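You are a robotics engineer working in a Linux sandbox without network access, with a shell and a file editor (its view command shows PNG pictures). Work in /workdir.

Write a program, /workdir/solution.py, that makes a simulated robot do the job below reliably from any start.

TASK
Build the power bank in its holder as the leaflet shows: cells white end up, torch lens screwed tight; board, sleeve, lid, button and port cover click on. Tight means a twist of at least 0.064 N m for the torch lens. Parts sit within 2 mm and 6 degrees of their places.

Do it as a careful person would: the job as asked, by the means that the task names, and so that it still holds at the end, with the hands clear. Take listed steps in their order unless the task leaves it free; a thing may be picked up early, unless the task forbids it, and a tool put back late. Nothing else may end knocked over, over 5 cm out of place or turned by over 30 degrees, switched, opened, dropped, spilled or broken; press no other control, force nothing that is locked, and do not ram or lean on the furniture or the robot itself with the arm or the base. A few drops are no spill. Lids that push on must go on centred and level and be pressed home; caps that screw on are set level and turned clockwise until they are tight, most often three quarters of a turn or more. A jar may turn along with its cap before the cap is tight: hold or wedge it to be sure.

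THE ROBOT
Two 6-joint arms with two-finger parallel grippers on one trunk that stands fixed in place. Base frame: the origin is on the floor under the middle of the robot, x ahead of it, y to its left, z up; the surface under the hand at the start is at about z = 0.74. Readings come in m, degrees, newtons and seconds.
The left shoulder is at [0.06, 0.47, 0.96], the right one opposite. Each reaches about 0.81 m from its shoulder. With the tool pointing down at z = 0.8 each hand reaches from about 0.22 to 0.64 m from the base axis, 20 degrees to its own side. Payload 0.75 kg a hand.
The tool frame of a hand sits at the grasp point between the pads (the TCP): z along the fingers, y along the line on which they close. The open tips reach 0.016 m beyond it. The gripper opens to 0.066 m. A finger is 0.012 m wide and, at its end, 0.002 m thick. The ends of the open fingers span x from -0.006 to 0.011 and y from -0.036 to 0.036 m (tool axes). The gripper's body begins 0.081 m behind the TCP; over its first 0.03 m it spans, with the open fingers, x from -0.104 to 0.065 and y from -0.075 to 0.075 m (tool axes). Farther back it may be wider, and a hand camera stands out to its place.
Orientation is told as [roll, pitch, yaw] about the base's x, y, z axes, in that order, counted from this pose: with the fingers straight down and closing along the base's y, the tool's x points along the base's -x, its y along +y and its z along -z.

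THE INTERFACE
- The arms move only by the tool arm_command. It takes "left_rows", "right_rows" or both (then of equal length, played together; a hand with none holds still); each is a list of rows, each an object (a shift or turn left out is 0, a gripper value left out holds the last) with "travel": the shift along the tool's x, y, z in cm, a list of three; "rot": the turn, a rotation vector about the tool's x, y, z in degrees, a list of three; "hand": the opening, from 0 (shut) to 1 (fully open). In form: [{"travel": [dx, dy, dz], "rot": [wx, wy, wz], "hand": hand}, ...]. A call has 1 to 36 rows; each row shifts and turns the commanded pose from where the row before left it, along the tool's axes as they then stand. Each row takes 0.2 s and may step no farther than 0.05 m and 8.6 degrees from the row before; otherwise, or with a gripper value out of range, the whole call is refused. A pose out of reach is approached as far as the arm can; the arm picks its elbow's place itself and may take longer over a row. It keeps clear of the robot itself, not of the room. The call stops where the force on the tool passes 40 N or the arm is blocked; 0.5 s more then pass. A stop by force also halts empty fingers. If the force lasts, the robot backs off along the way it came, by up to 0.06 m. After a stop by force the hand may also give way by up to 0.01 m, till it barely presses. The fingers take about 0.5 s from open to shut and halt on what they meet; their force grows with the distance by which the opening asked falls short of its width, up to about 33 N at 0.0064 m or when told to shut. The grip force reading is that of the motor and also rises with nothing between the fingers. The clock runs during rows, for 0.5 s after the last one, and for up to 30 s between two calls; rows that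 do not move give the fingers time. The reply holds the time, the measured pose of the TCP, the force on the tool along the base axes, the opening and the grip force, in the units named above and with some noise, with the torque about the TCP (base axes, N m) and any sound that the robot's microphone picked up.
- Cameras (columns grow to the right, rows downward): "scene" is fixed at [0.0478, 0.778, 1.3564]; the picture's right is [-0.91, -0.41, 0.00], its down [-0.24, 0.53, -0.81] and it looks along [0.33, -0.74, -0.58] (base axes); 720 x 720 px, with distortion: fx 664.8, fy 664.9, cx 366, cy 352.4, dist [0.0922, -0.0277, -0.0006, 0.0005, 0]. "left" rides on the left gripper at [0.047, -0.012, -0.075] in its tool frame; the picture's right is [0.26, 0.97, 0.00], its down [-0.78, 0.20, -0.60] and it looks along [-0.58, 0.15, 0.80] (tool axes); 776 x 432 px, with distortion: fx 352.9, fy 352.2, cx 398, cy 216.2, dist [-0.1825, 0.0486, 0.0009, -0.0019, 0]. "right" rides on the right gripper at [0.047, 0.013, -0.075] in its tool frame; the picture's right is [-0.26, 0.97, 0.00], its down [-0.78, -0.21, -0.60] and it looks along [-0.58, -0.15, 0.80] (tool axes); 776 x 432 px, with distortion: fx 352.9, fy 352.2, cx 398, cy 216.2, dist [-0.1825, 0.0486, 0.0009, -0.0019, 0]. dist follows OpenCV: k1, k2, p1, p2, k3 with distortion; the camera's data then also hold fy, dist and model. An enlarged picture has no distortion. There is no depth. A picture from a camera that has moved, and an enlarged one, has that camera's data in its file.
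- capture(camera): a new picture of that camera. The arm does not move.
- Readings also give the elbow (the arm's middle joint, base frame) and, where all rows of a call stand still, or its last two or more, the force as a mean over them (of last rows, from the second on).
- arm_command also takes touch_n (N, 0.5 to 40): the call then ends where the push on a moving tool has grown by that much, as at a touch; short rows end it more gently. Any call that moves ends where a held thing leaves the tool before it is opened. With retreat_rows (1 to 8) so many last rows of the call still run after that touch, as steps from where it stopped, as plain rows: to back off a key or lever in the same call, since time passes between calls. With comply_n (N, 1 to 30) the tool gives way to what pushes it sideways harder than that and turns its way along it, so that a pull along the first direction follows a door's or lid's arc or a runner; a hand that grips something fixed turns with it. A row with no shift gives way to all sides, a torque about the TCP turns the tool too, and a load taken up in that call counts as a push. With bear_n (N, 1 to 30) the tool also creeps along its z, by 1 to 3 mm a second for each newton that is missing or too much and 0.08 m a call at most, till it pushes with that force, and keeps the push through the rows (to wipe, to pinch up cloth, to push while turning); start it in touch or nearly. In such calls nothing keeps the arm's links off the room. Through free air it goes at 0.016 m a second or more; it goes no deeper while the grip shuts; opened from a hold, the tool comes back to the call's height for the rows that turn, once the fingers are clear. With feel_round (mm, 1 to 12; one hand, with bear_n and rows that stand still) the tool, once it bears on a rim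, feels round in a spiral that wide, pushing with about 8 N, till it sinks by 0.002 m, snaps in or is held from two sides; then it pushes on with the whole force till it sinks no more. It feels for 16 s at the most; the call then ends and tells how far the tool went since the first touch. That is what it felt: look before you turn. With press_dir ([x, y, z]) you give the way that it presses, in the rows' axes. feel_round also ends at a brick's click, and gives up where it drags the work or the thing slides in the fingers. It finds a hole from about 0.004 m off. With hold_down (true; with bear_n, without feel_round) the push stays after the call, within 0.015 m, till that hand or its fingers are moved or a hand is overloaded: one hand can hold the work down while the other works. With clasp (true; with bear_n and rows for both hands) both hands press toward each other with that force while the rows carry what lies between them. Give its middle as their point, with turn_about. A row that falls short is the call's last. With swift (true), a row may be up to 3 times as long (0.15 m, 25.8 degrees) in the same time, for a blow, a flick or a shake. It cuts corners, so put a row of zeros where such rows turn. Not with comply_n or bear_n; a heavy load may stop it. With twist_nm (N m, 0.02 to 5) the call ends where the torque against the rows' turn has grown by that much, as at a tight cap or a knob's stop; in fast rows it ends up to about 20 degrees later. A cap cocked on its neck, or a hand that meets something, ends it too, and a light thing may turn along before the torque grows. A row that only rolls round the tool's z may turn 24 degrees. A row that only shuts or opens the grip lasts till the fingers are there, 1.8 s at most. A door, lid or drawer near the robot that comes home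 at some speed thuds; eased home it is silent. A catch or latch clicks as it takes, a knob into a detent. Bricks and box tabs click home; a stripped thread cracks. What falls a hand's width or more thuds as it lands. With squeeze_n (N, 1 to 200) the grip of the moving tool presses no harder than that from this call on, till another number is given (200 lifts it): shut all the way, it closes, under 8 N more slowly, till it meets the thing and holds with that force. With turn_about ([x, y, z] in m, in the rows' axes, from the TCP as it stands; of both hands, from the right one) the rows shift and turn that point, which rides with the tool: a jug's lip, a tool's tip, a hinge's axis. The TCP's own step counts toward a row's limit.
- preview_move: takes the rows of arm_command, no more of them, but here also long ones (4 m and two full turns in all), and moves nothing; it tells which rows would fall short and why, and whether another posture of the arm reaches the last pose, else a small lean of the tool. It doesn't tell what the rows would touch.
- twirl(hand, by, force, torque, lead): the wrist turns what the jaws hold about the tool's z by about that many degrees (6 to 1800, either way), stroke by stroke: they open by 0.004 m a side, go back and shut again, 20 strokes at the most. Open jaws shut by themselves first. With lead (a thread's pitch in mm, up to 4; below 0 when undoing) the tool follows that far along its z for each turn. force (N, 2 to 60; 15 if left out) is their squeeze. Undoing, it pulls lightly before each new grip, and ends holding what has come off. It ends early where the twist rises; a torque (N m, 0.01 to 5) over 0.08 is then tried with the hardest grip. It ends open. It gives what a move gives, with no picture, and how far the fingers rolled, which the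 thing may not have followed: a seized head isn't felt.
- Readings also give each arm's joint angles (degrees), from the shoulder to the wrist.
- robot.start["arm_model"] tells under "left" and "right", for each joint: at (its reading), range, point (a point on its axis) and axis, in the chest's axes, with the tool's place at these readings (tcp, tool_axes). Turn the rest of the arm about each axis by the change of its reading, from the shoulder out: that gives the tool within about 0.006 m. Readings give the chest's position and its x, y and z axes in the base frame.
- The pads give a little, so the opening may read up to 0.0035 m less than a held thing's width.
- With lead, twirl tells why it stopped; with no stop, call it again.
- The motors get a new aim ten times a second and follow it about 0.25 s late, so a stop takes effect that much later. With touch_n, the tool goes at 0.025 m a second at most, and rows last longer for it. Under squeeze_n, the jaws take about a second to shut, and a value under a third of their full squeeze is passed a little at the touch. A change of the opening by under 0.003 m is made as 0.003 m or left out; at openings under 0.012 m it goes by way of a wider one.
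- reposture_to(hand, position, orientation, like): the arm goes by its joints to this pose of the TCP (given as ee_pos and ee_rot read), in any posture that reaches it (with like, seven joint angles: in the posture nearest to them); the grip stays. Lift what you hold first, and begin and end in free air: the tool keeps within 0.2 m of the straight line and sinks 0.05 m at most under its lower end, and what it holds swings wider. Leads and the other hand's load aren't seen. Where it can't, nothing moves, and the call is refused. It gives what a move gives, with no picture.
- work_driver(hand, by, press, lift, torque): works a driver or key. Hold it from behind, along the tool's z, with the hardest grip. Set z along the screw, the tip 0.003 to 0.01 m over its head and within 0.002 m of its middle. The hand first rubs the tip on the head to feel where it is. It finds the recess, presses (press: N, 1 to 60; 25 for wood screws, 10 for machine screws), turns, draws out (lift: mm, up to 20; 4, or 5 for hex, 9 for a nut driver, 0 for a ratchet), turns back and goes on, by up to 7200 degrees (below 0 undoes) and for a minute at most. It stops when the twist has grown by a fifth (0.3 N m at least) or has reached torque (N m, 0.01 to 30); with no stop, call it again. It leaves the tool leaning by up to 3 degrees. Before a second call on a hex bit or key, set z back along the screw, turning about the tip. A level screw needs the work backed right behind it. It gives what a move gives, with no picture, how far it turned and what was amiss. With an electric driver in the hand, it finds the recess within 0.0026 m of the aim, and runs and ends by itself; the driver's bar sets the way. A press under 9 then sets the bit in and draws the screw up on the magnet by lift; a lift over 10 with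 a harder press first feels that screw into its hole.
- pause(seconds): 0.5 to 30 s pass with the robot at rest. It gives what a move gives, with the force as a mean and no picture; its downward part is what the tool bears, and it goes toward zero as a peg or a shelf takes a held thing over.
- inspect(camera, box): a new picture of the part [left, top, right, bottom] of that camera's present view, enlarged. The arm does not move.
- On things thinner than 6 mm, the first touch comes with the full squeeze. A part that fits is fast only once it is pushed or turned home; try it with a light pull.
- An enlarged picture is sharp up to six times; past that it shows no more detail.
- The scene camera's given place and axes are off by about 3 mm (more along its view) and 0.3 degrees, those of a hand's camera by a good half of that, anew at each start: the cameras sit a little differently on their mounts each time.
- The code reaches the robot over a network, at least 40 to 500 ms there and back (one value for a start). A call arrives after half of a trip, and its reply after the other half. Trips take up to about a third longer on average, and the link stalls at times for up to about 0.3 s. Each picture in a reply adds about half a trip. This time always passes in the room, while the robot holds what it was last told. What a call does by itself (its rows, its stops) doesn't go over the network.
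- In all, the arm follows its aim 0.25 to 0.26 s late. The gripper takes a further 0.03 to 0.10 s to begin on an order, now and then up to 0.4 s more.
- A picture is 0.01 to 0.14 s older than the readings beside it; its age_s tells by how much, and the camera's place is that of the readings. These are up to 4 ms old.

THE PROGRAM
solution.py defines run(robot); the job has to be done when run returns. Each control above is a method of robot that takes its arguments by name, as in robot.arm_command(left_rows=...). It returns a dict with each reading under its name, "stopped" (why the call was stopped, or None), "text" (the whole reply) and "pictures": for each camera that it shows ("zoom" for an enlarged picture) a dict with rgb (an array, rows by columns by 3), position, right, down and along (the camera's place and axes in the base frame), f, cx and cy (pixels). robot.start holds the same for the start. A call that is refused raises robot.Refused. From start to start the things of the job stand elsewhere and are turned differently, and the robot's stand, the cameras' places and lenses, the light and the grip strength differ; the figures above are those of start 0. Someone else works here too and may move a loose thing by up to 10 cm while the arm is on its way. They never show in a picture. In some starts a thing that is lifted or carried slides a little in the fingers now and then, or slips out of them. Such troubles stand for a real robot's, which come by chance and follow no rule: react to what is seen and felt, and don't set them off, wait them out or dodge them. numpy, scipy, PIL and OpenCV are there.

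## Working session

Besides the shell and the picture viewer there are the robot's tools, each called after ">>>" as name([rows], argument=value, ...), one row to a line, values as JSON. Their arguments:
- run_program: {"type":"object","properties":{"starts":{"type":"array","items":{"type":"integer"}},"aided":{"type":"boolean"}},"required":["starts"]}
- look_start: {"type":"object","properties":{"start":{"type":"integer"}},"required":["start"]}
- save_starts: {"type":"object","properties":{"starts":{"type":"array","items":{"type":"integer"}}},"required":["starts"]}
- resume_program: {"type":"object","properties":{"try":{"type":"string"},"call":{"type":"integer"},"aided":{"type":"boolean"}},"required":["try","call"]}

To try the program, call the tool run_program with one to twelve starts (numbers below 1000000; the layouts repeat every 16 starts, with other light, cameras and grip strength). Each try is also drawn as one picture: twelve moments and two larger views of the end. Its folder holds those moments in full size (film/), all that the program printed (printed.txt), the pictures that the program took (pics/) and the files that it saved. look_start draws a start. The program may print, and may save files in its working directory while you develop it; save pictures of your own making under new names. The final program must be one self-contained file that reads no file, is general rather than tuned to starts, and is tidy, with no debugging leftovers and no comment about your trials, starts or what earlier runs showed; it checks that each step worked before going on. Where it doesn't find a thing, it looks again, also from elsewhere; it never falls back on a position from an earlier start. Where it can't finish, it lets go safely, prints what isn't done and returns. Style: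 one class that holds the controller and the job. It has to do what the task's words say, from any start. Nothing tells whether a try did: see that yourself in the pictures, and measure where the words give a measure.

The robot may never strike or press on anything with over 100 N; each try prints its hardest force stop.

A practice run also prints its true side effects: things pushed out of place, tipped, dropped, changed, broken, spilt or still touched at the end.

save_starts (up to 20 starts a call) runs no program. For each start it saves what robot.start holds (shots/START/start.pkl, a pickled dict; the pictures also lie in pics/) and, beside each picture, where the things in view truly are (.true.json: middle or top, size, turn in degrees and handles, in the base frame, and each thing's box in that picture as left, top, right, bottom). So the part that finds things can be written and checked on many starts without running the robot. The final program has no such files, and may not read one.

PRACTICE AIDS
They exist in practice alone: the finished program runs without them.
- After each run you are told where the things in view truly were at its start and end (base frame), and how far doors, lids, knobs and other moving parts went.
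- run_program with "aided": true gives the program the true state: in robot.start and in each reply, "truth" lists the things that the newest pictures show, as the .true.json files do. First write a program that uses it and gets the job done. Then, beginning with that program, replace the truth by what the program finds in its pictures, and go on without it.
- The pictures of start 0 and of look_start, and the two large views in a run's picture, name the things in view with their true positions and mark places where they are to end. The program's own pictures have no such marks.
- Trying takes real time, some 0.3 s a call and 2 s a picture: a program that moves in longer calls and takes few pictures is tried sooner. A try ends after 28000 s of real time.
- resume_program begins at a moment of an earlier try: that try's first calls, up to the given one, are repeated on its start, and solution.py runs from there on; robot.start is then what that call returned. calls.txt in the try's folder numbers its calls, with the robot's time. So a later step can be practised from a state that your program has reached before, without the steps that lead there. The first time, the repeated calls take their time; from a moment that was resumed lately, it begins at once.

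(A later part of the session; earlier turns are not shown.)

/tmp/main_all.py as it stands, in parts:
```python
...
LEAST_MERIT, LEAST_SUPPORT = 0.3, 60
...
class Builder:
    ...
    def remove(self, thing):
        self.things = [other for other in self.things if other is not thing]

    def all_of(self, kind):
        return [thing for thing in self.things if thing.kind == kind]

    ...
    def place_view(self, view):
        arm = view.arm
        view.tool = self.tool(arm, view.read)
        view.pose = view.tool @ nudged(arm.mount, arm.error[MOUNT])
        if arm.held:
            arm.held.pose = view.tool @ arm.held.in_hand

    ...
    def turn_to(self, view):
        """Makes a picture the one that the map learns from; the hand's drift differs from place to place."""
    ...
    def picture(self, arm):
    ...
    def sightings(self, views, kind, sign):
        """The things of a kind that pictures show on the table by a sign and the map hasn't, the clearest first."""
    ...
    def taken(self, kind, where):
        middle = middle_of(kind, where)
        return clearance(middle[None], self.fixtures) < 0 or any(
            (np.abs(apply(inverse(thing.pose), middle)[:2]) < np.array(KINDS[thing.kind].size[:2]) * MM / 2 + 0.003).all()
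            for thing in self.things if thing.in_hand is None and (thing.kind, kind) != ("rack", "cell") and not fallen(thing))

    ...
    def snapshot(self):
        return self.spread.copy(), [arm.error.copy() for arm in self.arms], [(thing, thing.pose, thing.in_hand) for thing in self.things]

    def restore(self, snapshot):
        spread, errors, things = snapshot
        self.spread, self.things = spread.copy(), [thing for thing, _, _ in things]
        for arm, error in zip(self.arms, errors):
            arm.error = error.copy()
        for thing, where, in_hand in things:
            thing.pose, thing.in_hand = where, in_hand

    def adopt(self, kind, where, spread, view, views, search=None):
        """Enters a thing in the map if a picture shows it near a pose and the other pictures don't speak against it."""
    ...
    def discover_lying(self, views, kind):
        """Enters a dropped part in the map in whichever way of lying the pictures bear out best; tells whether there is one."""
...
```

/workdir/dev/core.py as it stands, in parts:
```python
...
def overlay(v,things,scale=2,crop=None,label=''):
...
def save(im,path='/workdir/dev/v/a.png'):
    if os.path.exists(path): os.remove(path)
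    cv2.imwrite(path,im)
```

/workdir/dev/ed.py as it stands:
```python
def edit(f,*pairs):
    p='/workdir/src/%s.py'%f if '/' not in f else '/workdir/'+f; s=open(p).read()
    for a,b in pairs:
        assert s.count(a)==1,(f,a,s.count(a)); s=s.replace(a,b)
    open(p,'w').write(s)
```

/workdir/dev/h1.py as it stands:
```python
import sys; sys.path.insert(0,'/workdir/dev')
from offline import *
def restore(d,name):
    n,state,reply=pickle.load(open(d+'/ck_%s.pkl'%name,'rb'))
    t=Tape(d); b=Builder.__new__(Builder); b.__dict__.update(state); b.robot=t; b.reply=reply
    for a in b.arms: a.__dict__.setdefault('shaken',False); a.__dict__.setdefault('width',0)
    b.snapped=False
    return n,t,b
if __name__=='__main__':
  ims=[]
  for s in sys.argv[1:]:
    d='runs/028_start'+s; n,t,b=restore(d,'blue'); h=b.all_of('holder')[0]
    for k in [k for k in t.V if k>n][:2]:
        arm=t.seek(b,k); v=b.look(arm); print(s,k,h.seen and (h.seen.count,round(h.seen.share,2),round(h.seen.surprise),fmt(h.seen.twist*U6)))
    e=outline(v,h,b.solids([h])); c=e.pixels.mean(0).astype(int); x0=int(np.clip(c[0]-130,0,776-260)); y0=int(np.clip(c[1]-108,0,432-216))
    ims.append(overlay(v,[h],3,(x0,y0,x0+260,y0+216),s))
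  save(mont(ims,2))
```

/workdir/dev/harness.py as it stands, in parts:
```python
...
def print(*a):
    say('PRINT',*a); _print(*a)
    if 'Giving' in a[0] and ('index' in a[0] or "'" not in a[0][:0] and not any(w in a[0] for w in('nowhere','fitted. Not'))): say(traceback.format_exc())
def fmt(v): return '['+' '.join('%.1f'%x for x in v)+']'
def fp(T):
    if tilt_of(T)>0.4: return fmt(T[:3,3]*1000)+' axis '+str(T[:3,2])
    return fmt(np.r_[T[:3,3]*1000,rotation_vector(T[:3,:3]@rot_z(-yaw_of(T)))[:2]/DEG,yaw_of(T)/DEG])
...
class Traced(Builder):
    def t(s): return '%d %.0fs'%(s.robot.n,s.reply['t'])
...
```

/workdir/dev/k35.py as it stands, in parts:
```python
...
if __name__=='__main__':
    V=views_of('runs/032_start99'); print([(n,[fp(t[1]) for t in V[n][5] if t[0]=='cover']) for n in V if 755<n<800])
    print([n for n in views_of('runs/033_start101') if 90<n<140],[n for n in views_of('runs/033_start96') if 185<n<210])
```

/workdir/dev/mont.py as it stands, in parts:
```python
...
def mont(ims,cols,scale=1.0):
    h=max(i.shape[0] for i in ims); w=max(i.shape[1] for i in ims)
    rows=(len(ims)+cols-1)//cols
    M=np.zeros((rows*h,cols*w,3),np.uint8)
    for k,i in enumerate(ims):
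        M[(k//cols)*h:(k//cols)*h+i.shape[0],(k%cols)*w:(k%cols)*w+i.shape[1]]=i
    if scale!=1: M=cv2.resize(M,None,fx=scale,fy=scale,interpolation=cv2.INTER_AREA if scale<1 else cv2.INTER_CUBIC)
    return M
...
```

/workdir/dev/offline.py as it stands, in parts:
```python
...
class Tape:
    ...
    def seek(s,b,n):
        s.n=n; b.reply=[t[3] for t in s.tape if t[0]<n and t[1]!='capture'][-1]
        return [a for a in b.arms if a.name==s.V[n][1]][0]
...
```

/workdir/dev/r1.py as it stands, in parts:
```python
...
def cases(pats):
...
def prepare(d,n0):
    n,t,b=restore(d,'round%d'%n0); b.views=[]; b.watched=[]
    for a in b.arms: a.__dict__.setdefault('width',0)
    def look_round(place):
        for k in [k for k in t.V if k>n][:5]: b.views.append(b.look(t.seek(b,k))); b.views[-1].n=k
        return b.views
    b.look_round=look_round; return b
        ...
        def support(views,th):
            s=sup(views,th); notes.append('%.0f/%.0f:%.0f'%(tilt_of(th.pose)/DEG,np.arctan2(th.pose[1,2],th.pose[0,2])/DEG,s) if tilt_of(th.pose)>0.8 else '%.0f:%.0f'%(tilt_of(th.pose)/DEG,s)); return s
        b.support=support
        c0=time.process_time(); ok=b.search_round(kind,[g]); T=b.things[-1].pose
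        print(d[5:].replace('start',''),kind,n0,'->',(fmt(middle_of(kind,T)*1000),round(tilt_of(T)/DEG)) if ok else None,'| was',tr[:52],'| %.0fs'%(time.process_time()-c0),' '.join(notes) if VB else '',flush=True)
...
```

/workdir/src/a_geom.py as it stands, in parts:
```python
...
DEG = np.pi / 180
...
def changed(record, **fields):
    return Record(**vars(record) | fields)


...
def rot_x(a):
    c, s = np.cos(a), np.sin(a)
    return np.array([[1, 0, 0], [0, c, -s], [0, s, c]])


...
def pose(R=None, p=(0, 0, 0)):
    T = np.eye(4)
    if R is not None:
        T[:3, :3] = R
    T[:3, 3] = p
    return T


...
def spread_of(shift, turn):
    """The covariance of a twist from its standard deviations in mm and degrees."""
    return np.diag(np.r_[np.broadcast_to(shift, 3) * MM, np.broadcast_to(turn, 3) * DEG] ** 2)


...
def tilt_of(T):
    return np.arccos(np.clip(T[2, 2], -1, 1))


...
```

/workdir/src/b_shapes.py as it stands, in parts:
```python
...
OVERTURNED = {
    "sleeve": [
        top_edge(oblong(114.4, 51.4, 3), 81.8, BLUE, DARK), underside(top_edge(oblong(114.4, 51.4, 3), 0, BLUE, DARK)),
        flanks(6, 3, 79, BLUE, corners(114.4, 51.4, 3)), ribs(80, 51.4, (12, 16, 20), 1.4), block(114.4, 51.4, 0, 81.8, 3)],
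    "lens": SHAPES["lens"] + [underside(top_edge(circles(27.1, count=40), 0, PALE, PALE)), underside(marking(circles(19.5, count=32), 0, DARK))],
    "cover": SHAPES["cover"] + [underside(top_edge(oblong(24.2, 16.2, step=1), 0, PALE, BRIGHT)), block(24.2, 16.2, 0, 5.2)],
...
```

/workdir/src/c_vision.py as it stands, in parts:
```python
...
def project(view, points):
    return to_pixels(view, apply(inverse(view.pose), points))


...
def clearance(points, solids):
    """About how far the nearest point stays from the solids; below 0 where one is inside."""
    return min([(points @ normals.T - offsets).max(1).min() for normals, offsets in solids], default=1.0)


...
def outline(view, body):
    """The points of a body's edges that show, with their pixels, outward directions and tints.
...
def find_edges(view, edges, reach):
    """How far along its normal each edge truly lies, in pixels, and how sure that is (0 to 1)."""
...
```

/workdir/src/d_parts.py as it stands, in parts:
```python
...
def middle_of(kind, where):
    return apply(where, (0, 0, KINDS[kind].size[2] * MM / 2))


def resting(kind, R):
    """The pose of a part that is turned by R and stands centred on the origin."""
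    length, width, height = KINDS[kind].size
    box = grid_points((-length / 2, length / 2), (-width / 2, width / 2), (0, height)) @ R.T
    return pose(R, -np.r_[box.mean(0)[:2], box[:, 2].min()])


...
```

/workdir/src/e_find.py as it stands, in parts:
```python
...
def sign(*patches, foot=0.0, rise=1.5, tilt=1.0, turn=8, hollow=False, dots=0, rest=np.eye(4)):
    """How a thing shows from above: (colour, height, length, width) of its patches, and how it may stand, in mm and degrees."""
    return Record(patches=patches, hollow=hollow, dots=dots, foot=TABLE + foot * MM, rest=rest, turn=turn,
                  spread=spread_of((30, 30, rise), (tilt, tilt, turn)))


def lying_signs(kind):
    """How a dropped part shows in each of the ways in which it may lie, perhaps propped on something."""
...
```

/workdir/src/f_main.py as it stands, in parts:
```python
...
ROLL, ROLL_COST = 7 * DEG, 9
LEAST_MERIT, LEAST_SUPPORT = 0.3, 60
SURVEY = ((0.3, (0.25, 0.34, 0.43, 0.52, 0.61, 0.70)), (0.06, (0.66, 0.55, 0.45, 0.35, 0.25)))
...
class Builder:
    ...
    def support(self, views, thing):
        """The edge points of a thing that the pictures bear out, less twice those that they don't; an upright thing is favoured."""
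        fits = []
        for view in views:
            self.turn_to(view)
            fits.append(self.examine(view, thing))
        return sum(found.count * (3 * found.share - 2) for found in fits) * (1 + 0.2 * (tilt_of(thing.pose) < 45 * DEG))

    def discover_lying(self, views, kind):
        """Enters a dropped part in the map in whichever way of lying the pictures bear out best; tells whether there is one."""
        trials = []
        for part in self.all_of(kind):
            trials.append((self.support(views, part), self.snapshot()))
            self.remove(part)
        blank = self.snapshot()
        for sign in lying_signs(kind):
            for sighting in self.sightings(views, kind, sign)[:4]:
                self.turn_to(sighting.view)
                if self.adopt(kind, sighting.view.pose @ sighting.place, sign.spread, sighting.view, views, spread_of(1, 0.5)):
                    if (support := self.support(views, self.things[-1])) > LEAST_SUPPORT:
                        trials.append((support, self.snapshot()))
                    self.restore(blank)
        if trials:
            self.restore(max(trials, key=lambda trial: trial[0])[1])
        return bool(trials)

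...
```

View /workdir/dev/v/a.png

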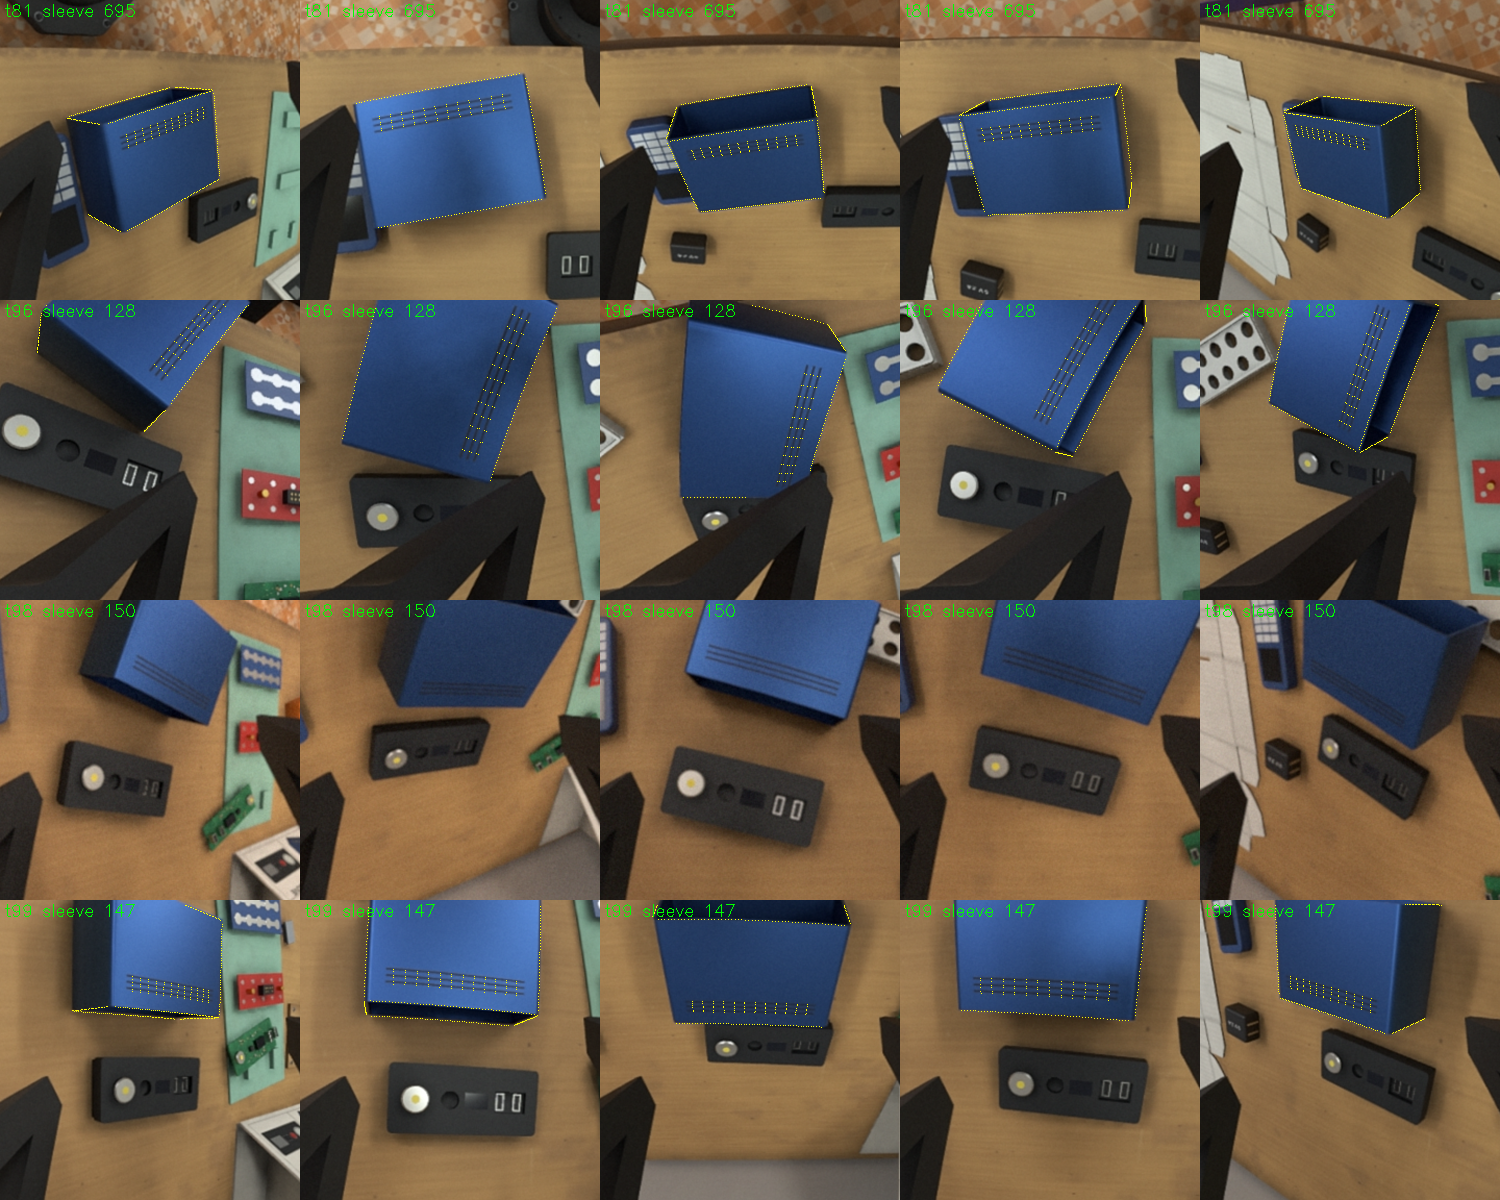

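```bash
cd /workdir; cat > dev/r2.py <<'E'
import sys; sys.path.insert(0,'/workdir/dev')
from r1 import *
d,kind,n0='runs/'+sys.argv[1],sys.argv[2],int(sys.argv[3]); b=prepare(d,n0); views=b.look_round(None)
ex=b.examine
def examine(view,thing,*a,**k):
    f=ex(view,thing,*a,**k); print('  ',view.n,fmt(middle_of(kind,thing.pose)*1000),'->',fmt(middle_of(kind,f.pose)*1000),f.pose[:3,2],f.count,f.whole,'%.2f %.0f'%(f.share,f.surprise)); return f
b.examine=examine
for k in map(int,sys.argv[4:]):
    sg=list(lying_signs(kind))[k]; print(sg.patches); print([round(s.merit,2) for s in b.sightings(views,kind,sg)])
E
python3 dev/r2.py 033_start98 sleeve 150 2; V=1 K="cover lens button lid deep red board blue shallow" python3 dev/r1.py '033_*' | cut -c1-220
```

```text
(('blue', np.float64(51.0), np.float64(114.0), np.float64(82.0)),)
   153 [320.0 -350.0 766.5] -> [304.6 -341.1 762.7] [ 0.99 -0.13 -0.05] 211 359 0.14 2
   153 [320.0 -350.0 766.5] -> [306.6 -337.7 769.1] [-0.99  0.12  0.05] 270 359 0.19 1
   156 [308.0 -348.0 766.5] -> [302.6 -356.9 761.2] [ 0.95 -0.31 -0.05] 200 397 0.26 2
   156 [308.0 -348.0 766.5] -> [306.4 -336.7 764.8] [-0.96  0.26  0.11] 215 397 0.32 3
   166 [324.0 -354.0 766.5] -> [316.1 -354.5 766.7] [ 1.    0.06 -0.02] 181 231 0.38 0
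   166 [324.0 -354.0 766.5] -> [316.7 -355.9 765.4] [-1.   -0.05  0.03] 202 231 0.34 1
[]
033_101 cover 64 -> ('[351.8 139.6 744.4]', 1) | was None | 5s 1:576 3:576 1:576 2:576 1:576 167/3:-224 179/-8:-40 168/175:-277
033_101 lens 93 -> ('[368.1 193.0 746.0]', 180) | was None | 6s 15:0 180/-88:354 180/-89:354 180/-102:351 180/-103:354
033_101 button 120 -> ('[369.2 122.9 745.1]', 0) | was None | 5s 0:226 1:221 1:220 1:221 1:220 179/-180:189 178/166:191 179/-177:187 178/-171:187 104/34:35 87/-147:29 103/-123:46 104/-148:27
033_101 shallow 149 -> ('[369.7 -266.7 745.3]', 0) | was ([0.369, -0.263, 0.746], -160.0, 0, [0.74, 0.751]) | 1s 
033_101 red 176 -> ('[383.5 -193.6 744.9]', 0) | was ([0.38, -0.193, 0.745], 3.0, 0, [0.74, 0.75]) | 2s 
033_101 red 219 -> ('[368.7 -172.2 744.6]', 179) | was ([0.365, -0.171, 0.745], 106.0, 180, [0.74, 0.75]) | 4s 179/-160:635 179/-162:641 179/-161:638 179/-159:647
033_101 board 250 -> ('[375.0 98.3 749.2]', 20) | was ([0.372, 0.099, 0.749], 63.0, 20, [0.736, 0.762]) | 6s 20:796 20:806 20:806 160/153:566 160/153:573 160/154:542 160/154:558
033_101 blue 286 -> None | was ([0.38, -0.027, 0.752], -94.0, 0, [0.751, 0.753]) | 3s 
033_102 cover 65 -> ('[333.2 70.8 746.6]', 25) | was None | 5s 4:323 25:517 25:524 25:516 170/-13:-43
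033_102 lens 92 -> ('[308.9 143.3 745.5]', 1) | was None | 5s 1:216 1:220 1:223 1:220 1:220
033_102 button 120 -> ('[317.7 184.8 744.8]', 1) | was None | 5s 2:-60 1:268 1:268 1:268 0:268 180/-86:225 180/-74:224 180/-33:224 180/-90:225 110/155:50 106/-129:98 106/-2:6
033_102 shallow 149 -> ('[313.9 -316.7 745.3]', 0) | was ([0.319, -0.31, 0.746], 76.0, 0, [0.74, 0.751]) | 1s 
033_102 shallow 195 -> ('[300.0 -299.9 745.2]', 0) | was ([0.305, -0.296, 0.746], 1.0, 0, [0.74, 0.751]) | 2s 
033_102 red 222 -> ('[381.9 -157.6 747.9]', 4) | was ([0.385, -0.153, 0.748], -147.0, 4, [0.74, 0.756]) | 2s 
033_102 board 252 -> ('[389.5 -130.2 756.1]', 22) | was ([0.393, -0.126, 0.756], 31.0, 22, [0.742, 0.77]) | 1s 
033_102 blue 279 -> ('[397.9 -238.5 740.8]', 0) | was ([0.401, -0.231, 0.741], -145.0, 0, [0.74, 0.742]) | 1s 
033_96 lens 73 -> ('[372.8 261.3 745.7]', 1) | was None | 5s 1:115 1:122 1:119 1:116
033_96 button 101 -> None | was None | 2s 
033_96 lid 157 -> ('[351.5 -58.6 758.8]', 11) | was None | 1s 
033_96 deep 189 -> ('[345.4 104.7 752.1]', 0) | was ([0.349, 0.107, 0.752], 102.0, 180, [0.74, 0.764]) | 3s 
033_97 cover 64 -> ('[349.2 177.3 743.9]', 2) | was None | 5s 1:517 2:532 1:521 1:517 2:521 163/-62:58 156/-115:-48
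033_97 lens 91 -> ('[358.8 141.9 745.7]', 0) | was None | 5s 0:306 0:310 0:310 0:310 0:310
033_97 button 120 -> ('[459.4 125.5 744.9]', 1) | was None | 5s 1:32 1:257 0:257 1:256 1:254 178/9:221 180/-7:225 179/10:224 179/7:225 102/98:52 103/-37:155 102/48:118 107/-41:141
033_97 shallow 151 -> ('[396.7 -346.2 745.8]', 0) | was ([0.397, -0.35, 0.746], 36.0, 0, [0.74, 0.751]) | 1s 
033_97 red 180 -> ('[401.4 -209.9 745.2]', 0) | was ([0.401, -0.207, 0.745], -120.0, 0, [0.74, 0.75]) | 1s 
033_97 blue 210 -> ('[376.9 -169.3 743.1]', 2) | was ([0.375, -0.168, 0.743], -121.0, 2, [0.74, 0.746]) | 1s 
033_98 cover 66 -> ('[446.3 188.5 744.8]', 4) | was None | 5s 4:562 5:562 6:529 6:533 4:562
033_98 lens 95 -> ('[308.3 230.3 746.0]', 1) | was None | 5s 1:248 1:248 1:241 1:248 1:245
033_98 button 122 -> ('[340.6 159.6 745.2]', 2) | was None | 5s 0:244 2:248 2:246 2:252 2:247 178/-34:212 178/-25:211 178/-36:210 177/-29:208 102/-116:75 105/25:56 105/-20:81 106/69:108
033_98 lid 180 -> ('[437.1 -246.4 750.9]', 0) | was None | 1s 
033_98 deep 210 -> ('[298.2 46.2 751.9]', 0) | was ([0.299, 0.052, 0.752], -43.0, 0, [0.74, 0.764]) | 1s 
033_98 deep 261 -> ('[245.6 66.2 749.6]', 1) | was ([0.247, 0.067, 0.752], -45.0, 0, [0.74, 0.764]) | 2s 1:310
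033_99 cover 64 -> ('[334.5 -37.6 744.1]', 3) | was None | 5s 3:576 3:576 3:576 3:576 3:576 167/103:-6 163/95:-78 152/92:-367
033_99 lens 92 -> ('[360.5 209.1 746.1]', 1) | was None | 5s 1:97 1:108 1:112 1:101
033_99 button 122 -> ('[292.2 -192.4 745.6]', 2) | was None | 5s 2:259 2:256 2:252 2:257 3:256 179/-30:220 178/-16:216 178/-24:221 178/-19:218 106/41:60 103/-129:46 88/-138:11 102/-165:59
033_99 lid 174 -> ('[380.5 -140.8 767.3]', 8) | was None | 5s 8:1256 172/100:497 172/100:497
033_99 deep 204 -> ('[315.6 96.4 752.1]', 1) | was ([0.325, 0.099, 0.752], -178.0, 0, [0.74, 0.764]) | 1s 
```

```bash
cd /workdir; cat > /tmp/e.py <<'E'
import sys; sys.path.insert(0,'/workdir/dev'); from ed import edit
edit('e_find',('hollow=False, dots=0, rest=np.eye(4)):','hollow=False, dots=0, rest=np.eye(4), propped=False):'),
('rest=rest, turn=turn,\n','rest=rest, turn=turn, propped=propped,\n'),
('spread_of((0, 0, 5), (6, 6, 0)))','spread_of((0, 0, 5), (6, 6, 0)), propped=True)'),
('''            yield sign((colour, height, length, width), foot=1, rise=5, tilt=6, turn=max(8, 600 / length) if length != width else 8, rest=rest)
''','''            turn = 8 if length == width else max(8, 600 / length)
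            yield sign((colour, height, length, width), foot=1, rise=5, tilt=6, turn=turn, rest=rest, propped=True)
'''))
edit('f_main',('if self.taken(kind, guess):','if self.taken(kind, guess, sign.propped):'),
('''    def taken(self, kind, where):
        middle = middle_of(kind, where)
        return clearance(middle[None], self.fixtures) < 0 or any(''','''    def taken(self, kind, where, propped=False):
        """Whether a thing can't be at a pose for the fixtures or, unless it may be propped on them, for the other things."""
        middle = middle_of(kind, where)
        return clearance(middle[None], self.fixtures) < 0 or not propped and any('''),
('merit=merit))','merit=merit, score=patch.score))'))
E
python3 /tmp/e.py; V=1 K=sleeve python3 dev/r1.py 033_start98
cat > dev/r3.py <<'E'
import sys,time; sys.path.insert(0,'/workdir/dev')
from r1 import *
for d in sys.argv[1:]:
    d='runs/'+d; n,t,b=restore(d,'blue'); views=[]
    for k in [k for k in t.V if k<=n]:
        arm=t.seek(b,k); views.append(b.picture(arm)); views[-1].n=k
    for kind in 'blue deep shallow red board sleeve lid lens cover button'.split():
        part=b.all_of(kind)[0]; snap=b.snapshot(); b.remove(part); c0=time.process_time(); out=[]
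        for j,sg in enumerate(lying_signs(kind)):
            for s in b.sightings(views,kind,sg):
                b.place_view(s.view); m=middle_of(kind,s.view.pose@s.place)
                if np.linalg.norm((m-middle_of(kind,part.pose))[:2])>0.03:
                    near=min(b.things,key=lambda t:np.linalg.norm(t.pose[:2,3]-m[:2])); nn=near.kind if np.linalg.norm(near.pose[:2,3]-m[:2])<0.05 else '?'
                    out.append((s.merit,'r%d %s %s m%.2f s%.2f'%(j,nn,(m[:2]*1000).astype(int),s.merit,s.score)))
        b.restore(snap)
        if out: print(d[-3:],kind,len(out),' | '.join(o[1] for o in sorted(out)[::-1][:3]),'%.0fs'%(time.process_time()-c0),flush=True)
E
(python3 dev/r3.py 032_start96 032_start97 032_start98 032_start99 > /tmp/o1.txt &  python3 dev/r3.py 032_start100 032_start101 032_start102 032_start103 > /tmp/o2.txt; wait); cat /tmp/o1.txt /tmp/o2.txt
```

```text
033_98 sleeve 150 -> ('[317.3 -288.4 772.2]', 81) | was ([0.318, -0.282, 0.772], -107.0, 80, [0.74, 0.805]) | 8s 81/163:950 81/163:928 81/163:968 100/-17:129
t96 blue 3 r1 ? [354 575] m0.41 s0.36 | r1 ? [ 375 -443] m0.39 s0.27 | r1 ? [522 577] m0.36 s0.25 7s
t96 red 1 r1 ? [428 -93] m0.38 s0.43 5s
t96 lid 12 r1 holder [479  94] m0.66 s0.86 | r1 holder [479  94] m0.66 s0.86 | r1 holder [473  91] m0.62 s0.86 10s
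t96 lens 3 r2 ? [ 377 -438] m0.40 s0.56 | r2 ? [ 376 -433] m0.32 s0.50 | r2 ? [ 377 -433] m0.31 s0.51 7s
t96 cover 10 r0 ? [ 368 -430] m0.58 s0.51 | r0 ? [ 365 -445] m0.56 s0.50 | r0 ? [ 370 -431] m0.56 s0.51 6s
t96 button 1 r2 ? [660 620] m0.37 s0.75 5s
t97 blue 3 r1 ? [536 508] m0.36 s0.52 | r1 ? [568 544] m0.35 s0.38 | r1 ? [568 588] m0.34 s0.37 7s
t97 shallow 2 r1 ? [ 570 -515] m0.51 s0.68 | r0 ? [ 487 -336] m0.38 s0.33 8s
t97 red 2 r1 ? [491 -92] m0.36 s0.32 | r1 ? [496 -25] m0.33 s0.42 5s
t97 lid 8 r1 holder [531 105] m0.67 s0.84 | r1 holder [531 105] m0.67 s0.84 | r1 holder [536 108] m0.57 s0.84 11s
t97 lens 2 r2 cover [384 283] m0.45 s0.74 | r2 ? [ 428 -425] m0.32 s0.50 7s
t97 cover 8 r0 ? [ 397 -426] m0.55 s0.50 | r0 ? [ 398 -427] m0.53 s0.49 | r1 ? [ 430 -431] m0.51 s0.50 6s
t98 blue 1 r0 ? [333 449] m0.50 s0.37 7s
t98 red 1 r1 ? [ 388 -114] m0.35 s0.35 4s
t98 lid 18 r1 holder [430  92] m0.58 s0.84 | r1 holder [430  92] m0.58 s0.84 | r1 sleeve [ 547 -273] m0.51 s0.54 10s
t98 lens 1 r2 ? [ 328 -435] m0.34 s0.59 5s
t98 cover 6 r0 ? [ 321 -433] m0.59 s0.58 | r0 ? [ 291 -435] m0.58 s0.56 | r1 ? [ 322 -442] m0.45 s0.58 6s
t98 button 1 r2 ? [624 590] m0.39 s0.65 4s
t99 blue 1 r1 ? [338 537] m0.32 s0.41 7s
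t99 red 7 r1 ? [686 635] m0.42 s0.44 | r1 ? [665 613] m0.41 s0.50 | r1 ? [684 626] m0.41 s0.54 5s
t99 lid 18 r1 holder [472  55] m0.68 s0.83 | r1 holder [472  55] m0.68 s0.83 | r1 holder [472  55] m0.65 s0.83 11s
t99 lens 3 r2 ? [ 384 -482] m0.36 s0.60 | r2 cover [333 102] m0.35 s0.72 | r2 cover [334 103] m0.35 s0.76 7s
t99 cover 12 r0 ? [ 369 -473] m0.57 s0.52 | r0 ? [ 369 -483] m0.57 s0.53 | r0 ? [ 374 -470] m0.56 s0.55 6s
t99 button 3 r0 ? [662 550] m0.40 s0.59 | r1 ? [745 587] m0.37 s0.55 | r0 ? [747 587] m0.35 s0.55 5s
100 blue 3 r1 ? [568 440] m0.38 s0.43 | r1 ? [431 512] m0.35 s0.47 | r1 ? [567 486] m0.31 s0.36 6s
100 red 9 r1 ? [745 557] m0.49 s0.73 | r1 ? [748 554] m0.45 s0.71 | r1 ? [809 511] m0.43 s0.66 6s
100 lid 6 r1 holder [531   2] m0.50 s0.84 | r1 holder [531   2] m0.50 s0.84 | r1 holder [529  -3] m0.45 s0.80 12s
100 lens 6 r2 ? [ 435 -530] m0.40 s0.59 | r2 cover [607 331] m0.36 s0.74 | r2 ? [713 485] m0.35 s0.55 8s
100 cover 8 r0 ? [ 424 -532] m0.63 s0.59 | r0 ? [ 422 -540] m0.58 s0.56 | r0 ? [ 424 -542] m0.53 s0.60 6s
100 button 8 r2 ? [689 593] m0.43 s0.69 | r2 ? [584 639] m0.42 s0.71 | r0 ? [817 561] m0.42 s0.60 6s
101 blue 4 r1 ? [ 434 -385] m0.40 s0.29 | r1 ? [ 436 -385] m0.39 s0.28 | r1 ? [ 438 -386] m0.37 s0.28 6s
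101 shallow 1 r0 ? [ 435 -148] m0.34 s0.36 7s
101 red 2 r1 ? [474   6] m0.34 s0.37 | r1 ? [471 -63] m0.31 s0.45 4s
101 lid 15 r1 holder [523 149] m0.56 s0.77 | r1 holder [523 149] m0.56 s0.77 | r1 sleeve [ 679 -195] m0.53 s0.58 12s
101 lens 1 r2 ? [ 438 -382] m0.32 s0.55 6s
101 cover 17 r0 ? [ 402 -380] m0.63 s0.54 | r1 ? [ 399 -390] m0.58 s0.54 | r0 ? [ 432 -380] m0.57 s0.55 6s
102 blue 2 r1 ? [362 575] m0.40 s0.37 | r1 ? [528 576] m0.38 s0.36 6s
102 red 1 r1 ? [ 448 -107] m0.30 s0.43 4s
102 board 2 r1 ? [ 514 -109] m0.32 s0.39 | r1 ? [ 514 -109] m0.32 s0.39 9s
102 lid 12 r1 sleeve [ 613 -258] m0.51 s0.57 | r1 sleeve [ 613 -258] m0.51 s0.57 | r1 sleeve [ 612 -255] m0.39 s0.64 10s
102 cover 15 r1 ? [ 352 -441] m0.57 s0.50 | r0 ? [ 351 -448] m0.56 s0.48 | r0 ? [ 368 -438] m0.56 s0.51 6s
103 blue 3 r1 ? [596 455] m0.44 s0.36 | r1 ? [606 450] m0.35 s0.39 | r1 ? [462 533] m0.34 s0.37 6s
103 deep 1 r0 ? [513  79] m0.30 s0.37 8s
103 shallow 1 r1 ? [ 619 -575] m0.38 s0.71 8s
103 red 3 r1 ? [815 612] m0.36 s0.68 | r1 ? [798 598] m0.32 s0.50 | r1 ? [ 551 -175] m0.31 s0.44 5s
103 lid 27 r1 holder [587  49] m0.70 s0.85 | r1 holder [587  49] m0.70 s0.85 | r1 holder [587  49] m0.68 s0.84 10s
103 lens 2 r2 ? [ 451 -491] m0.36 s0.67 | r2 cell [704 183] m0.34 s0.60 9s
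103 cover 9 r0 ? [ 460 -494] m0.66 s0.60 | r0 ? [ 461 -483] m0.65 s0.61 | r0 ? [ 485 -482] m0.59 s0.56 6s
```

```bash
cd /workdir; cat > /tmp/e.py <<'E'
import sys; sys.path.insert(0,'/workdir/dev'); from ed import edit
edit('f_main',('''        """The edge points of a thing that the pictures bear out, less twice those that they don't; an upright thing is favoured."""
''','''        """The edge points of a thing that the pictures bear out less twice those that they don't, and all that are in sight."""
'''),
('''        return sum(found.count * (3 * found.share - 2) for found in fits) * (1 + 0.2 * (tilt_of(thing.pose) < 45 * DEG))
''','''        return sum(found.count * (3 * found.share - 2) for found in fits), sum(found.count for found in fits)
'''),
('''            trials.append((self.support(views, part), self.snapshot()))
''','''            trials.append((UPRIGHT_FAVOUR * self.support(views, part)[0], self.snapshot()))
'''),
('''                    if (support := self.support(views, self.things[-1])) > LEAST_SUPPORT:
                        trials.append((support, self.snapshot()))
''','''                    support, most = self.support(views, self.things[-1])
                    if support > LEAST_SUPPORT * most:
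                        trials.append((support * (UPRIGHT_FAVOUR if sign.rest[2, 2] > 0.5 else 1), self.snapshot()))
'''),
('LEAST_MERIT, LEAST_SUPPORT = 0.3, 60','LEAST_MERIT, LEAST_SUPPORT, UPRIGHT_FAVOUR = 0.3, 0.4, 1.2'))
edit('dev/r1.py',("s=sup(views,th); notes.append(","r=sup(views,th); s=r[0]; notes.append("),("if tilt_of(th.pose)>0.8 else '%.0f:%.0f'%(tilt_of(th.pose)/DEG,s)); return s","if tilt_of(th.pose)>0.8 else '%.0f:%.0f'%(tilt_of(th.pose)/DEG,s)); notes[-1]+='(%.2f)'%(s/max(r[1],1)); return r"),
("        b.support=support\n","""        b.support=support; sig=b.sightings
        def sightings(*a):
            r=sig(*a); notes.append('|'+('m%.2f s%.2f'%(r[0].merit,r[0].score) if r else '')); return r
        b.sightings=sightings
"""))
E
python3 /tmp/e.py
cat > dev/r4.py <<'E'
import sys,time; sys.path.insert(0,'/workdir/dev')
from r1 import *
for d,kind0,n0,g,tr in cases(sys.argv[1:]):
    if kind0 in('cover','lens') or not os.path.exists(d+'/ck_round%d.pkl'%n0): continue
    b=prepare(d,n0); views=b.look_round(None); b.search_round  # noqa
    for kind in 'blue shallow red sleeve lid lens cover button'.split():
        if kind==kind0 or not b.all_of(kind): continue
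        part=b.all_of(kind)[0]; snap=b.snapshot(); b.remove(part); best=[]; sup=b.support
        b.support=lambda v,t: (best.append(sup(v,t)),best[-1])[1]
        if b.discover_lying(views,kind):
            T=b.things[-1].pose; m=middle_of(kind,T); off=np.linalg.norm(m-middle_of(kind,part.pose))
            if off>0.01 or abs(tilt_of(T)-tilt_of(part.pose))>0.3: print(d[-3:],n0,'FALSE',kind,fmt(m*1000),round(tilt_of(T)/DEG),'off %.0f'%(off*1000),'%.0f/%d'%max(best),flush=True)
        del b.support; b.restore(snap)
E
(python3 dev/r4.py 033_start96 033_start97 033_start98 > /tmp/o1.txt &  python3 dev/r4.py 033_start99 033_start101 033_start102 > /tmp/o2.txt; wait); cat /tmp/o1.txt /tmp/o2.txt; V=1 K="cover lens red sleeve" python3 dev/r1.py 033_start101 032_start99 033_start98 | cut -c1-330
```

```text
t96 101 FALSE shallow [325.4 -373.7 735.0] 2 off 38 158/338
t96 101 FALSE cover [663.5 -124.1 752.1] 20 off 408 97/229
t96 128 FALSE lid [474.9 91.7 749.4] 178 off 317 177/492
t96 128 FALSE cover [411.1 318.6 736.2] 3 off 106 96/96
t96 157 FALSE cover [399.9 290.3 748.3] 13 off 83 72/72
t96 189 FALSE cover [403.0 299.9 744.8] 3 off 91 204/204
t97 120 FALSE lid [528.7 107.8 749.0] 180 off 330 149/278
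t97 151 FALSE red [492.9 -55.6 744.3] 179 off 13 52/70
t97 180 FALSE blue [401.1 549.3 743.6] 174 off 605 57/129
t98 210 FALSE shallow [287.5 -212.7 746.2] 1 off 57 283/436
t99 174 FALSE shallow [331.3 -317.7 745.6] 0 off 17 1117/1345
t99 204 FALSE shallow [333.3 -325.7 742.9] 1 off 19 281/338
t99 204 FALSE red [417.9 -109.8 747.8] 179 off 8 158/557
032_99 cover 760 -> ('[314.5 119.7 740.1]', 2) | was FOUND [314.2 120.9 736.9 -0.6 -0.6 157.2] cpu 2 | 4s |m0.73 s0.81 1:318(0.66) |m0.76 s0.81 2:353(0.78) 1:324(0.68) 2:324(0.68) 2:324(0.68) |m0.70 s0.77 179/93:399(0.51) 178/118:390(0.50) 178/145:381(0.48) 178/124:378(0.48)
032_99 cover 805 -> ('[288.8 61.4 740.6]', 3) | was FOUND [288.5 61.5 736.6 -0.7 2.7 91.4] cpu 1 | 3s 2:339(0.71) |m0.76 s0.82 3:336(0.70) 3:330(0.69) 10:288(0.60) 3:371(0.82) |m0.72 s0.82 179/-11:429(0.56) 177/-146:397(0.51) 175/172:424(0.56)
032_99 cover 846 -> ('[467.2 30.5 846.4]', 4) | was FOUND [467.5 30.4 842.5 -0.7 -3.6 -88.7] cpu 1 | 2s 4:392(0.87) |m0.62 s0.59 1:173(0.75) |m0.44 s0.59 164/-64:82(0.24)
032_99 cover 1019 -> ('[465.9 28.7 846.2]', 3) | was FOUND [466.1 28.7 842.2 -0.4 -2.5 -88.6] cpu 1 | 2s 3:425(0.94) |m0.58 s0.58 2:122(0.60) |m0.44 s0.58 164/-63:123(0.38)
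033_101 cover 64 -> ('[351.8 139.6 744.4]', 1) | was None | 5s |m0.78 s0.85 1:480(1.00) |m0.78 s0.86 3:480(1.00) 1:480(1.00) 2:480(1.00) 1:480(1.00) |m0.78 s0.86 167/3:-224(-0.31) 179/-8:-40(-0.05) 168/175:-277(-0.37)
033_101 lens 93 -> ('[368.1 193.0 746.0]', 180) | was None | 5s |m0.52 s0.29 |m0.52 s0.29 15:0(0.00) |m0.76 s0.80 180/-88:354(0.98) 180/-89:354(0.98) 180/-102:351(0.97) 180/-103:354(0.98) |m0.69 s0.66
033_101 red 176 -> ('[383.5 -193.6 744.9]', 0) | was ([0.38, -0.193, 0.745], 3.0, 0, [0.74, 0.75]) | 2s |m0.68 s0.64
033_101 red 219 -> ('[368.7 -172.2 744.6]', 179) | was ([0.365, -0.171, 0.745], 106.0, 180, [0.74, 0.75]) | 4s | | |m0.76 s0.82 179/-160:635(0.93) 179/-162:641(0.93) 179/-161:638(0.93) 179/-159:647(0.94)
033_98 cover 66 -> ('[446.3 188.5 744.8]', 4) | was None | 4s 4:468(0.97) |m0.80 s0.89 5:468(0.97) 6:441(0.92) 6:444(0.93) 4:468(0.97) |m0.79 s0.88
033_98 lens 95 -> ('[308.3 230.3 746.0]', 1) | was None | 4s 1:207(0.57) |m0.77 s0.84 1:207(0.57) 1:201(0.56) 1:207(0.57) 1:204(0.57) | |
033_98 sleeve 150 -> ('[317.3 -288.4 772.2]', 81) | was ([0.318, -0.282, 0.772], -107.0, 80, [0.74, 0.805]) | 8s | | | |m0.62 s0.76 81/163:950(0.81) 81/163:928(0.79) 81/163:968(0.82) 100/-17:129(0.12) |
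```

```bash
cd /workdir; cat > dev/r5.py <<'E'
import sys; sys.path.insert(0,'/workdir/dev')
from r1 import *
ims=[]
for n0 in (760,805):
    b=prepare('runs/032_start99',n0); views=b.look_round(None); kind='cover'; sg=list(lying_signs(kind))[1]
    s=b.sightings(views,kind,sg)[0]; b.turn_to(s.view); b.adopt(kind,s.view.pose@s.place,sg.spread,s.view,views,spread_of(1,0.5)); th=b.things[-1]; print(fp(th.pose@resting(kind,rot_x(np.pi))))
    for v in views:
        b.turn_to(v); f=b.examine(v,th); body=changed(th,pose=f.pose,shape=OVERTURNED[kind],others=[],green=[]); e=outline(v,body); off,sure=find_edges(v,e,3)
        row=[]
        for k in np.unique(e.piece):
            for tint in np.unique(e.tint[e.piece==k],axis=0):
                m=(e.piece==k)&(e.tint==tint).all(1); row.append('p%d%s n%d off%.1f ok%.2f'%(k,'B' if tint[0]>0.2 else 'P',m.sum(),np.median(off[m]),((sure[m]>0.3)&(abs(off[m])<1)).mean()))
        print(v.n,'%.2f'%f.share,' | '.join(row))
        c=project(v,middle_of(kind,f.pose)).astype(int); ims.append(overlay(v,[body],5,(c[0]-30,c[1]-30,c[0]+30,c[1]+30)))
save(mont(ims,5))
E
python3 dev/r5.py
```

```text
[313.8 120.7 739.3 0.9 0.5 157.0]
763 0.82 p0P n48 off-1.4 ok0.35 | p1P n22 off0.0 ok0.86 | p3P n40 off-0.4 ok1.00 | p3B n40 off-0.3 ok1.00
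766 0.82 p0P n48 off-0.5 ok0.81 | p1P n48 off-0.7 ok0.54 | p3P n40 off-0.5 ok0.85 | p3B n40 off-0.4 ok0.93
769 0.88 p0P n48 off-0.1 ok0.94 | p1P n48 off-1.1 ok0.44 | p3P n40 off-0.2 ok0.80 | p3B n40 off-0.5 ok0.97
772 0.77 p0P n48 off-2.3 ok0.23 | p1P n21 off-0.1 ok0.95 | p3P n40 off0.2 ok0.97 | p3B n40 off0.1 ok1.00
775 0.91 p0P n48 off-1.8 ok0.00 | p1P n7 off0.0 ok0.71 | p3P n40 off-0.2 ok1.00 | p3B n40 off0.0 ok1.00
[289.1 61.3 740.0 -0.2 -1.3 91.5]
808 0.83 p0P n48 off-1.4 ok0.40 | p1P n22 off-0.3 ok1.00 | p3P n40 off-0.4 ok1.00 | p3B n40 off-0.3 ok1.00
811 0.81 p0P n28 off-1.0 ok0.43 | p1P n68 off-1.1 ok0.40 | p3P n56 off-0.4 ok0.93 | p3B n24 off-0.1 ok1.00
814 0.84 p0P n48 off0.3 ok1.00 | p1P n48 off-1.7 ok0.42 | p3P n40 off-0.4 ok0.93 | p3B n40 off-0.6 ok0.75
817 0.96 p0P n48 off-1.7 ok0.00 | p1P n6 off0.6 ok0.83 | p3P n40 off-0.3 ok0.95 | p3B n40 off0.0 ok1.00
820 0.84 p0P n48 off-1.3 ok0.40 | p1P n7 off0.5 ok0.86 | p3P n40 off-0.4 ok1.00 | p3B n40 off-0.1 ok1.00
```

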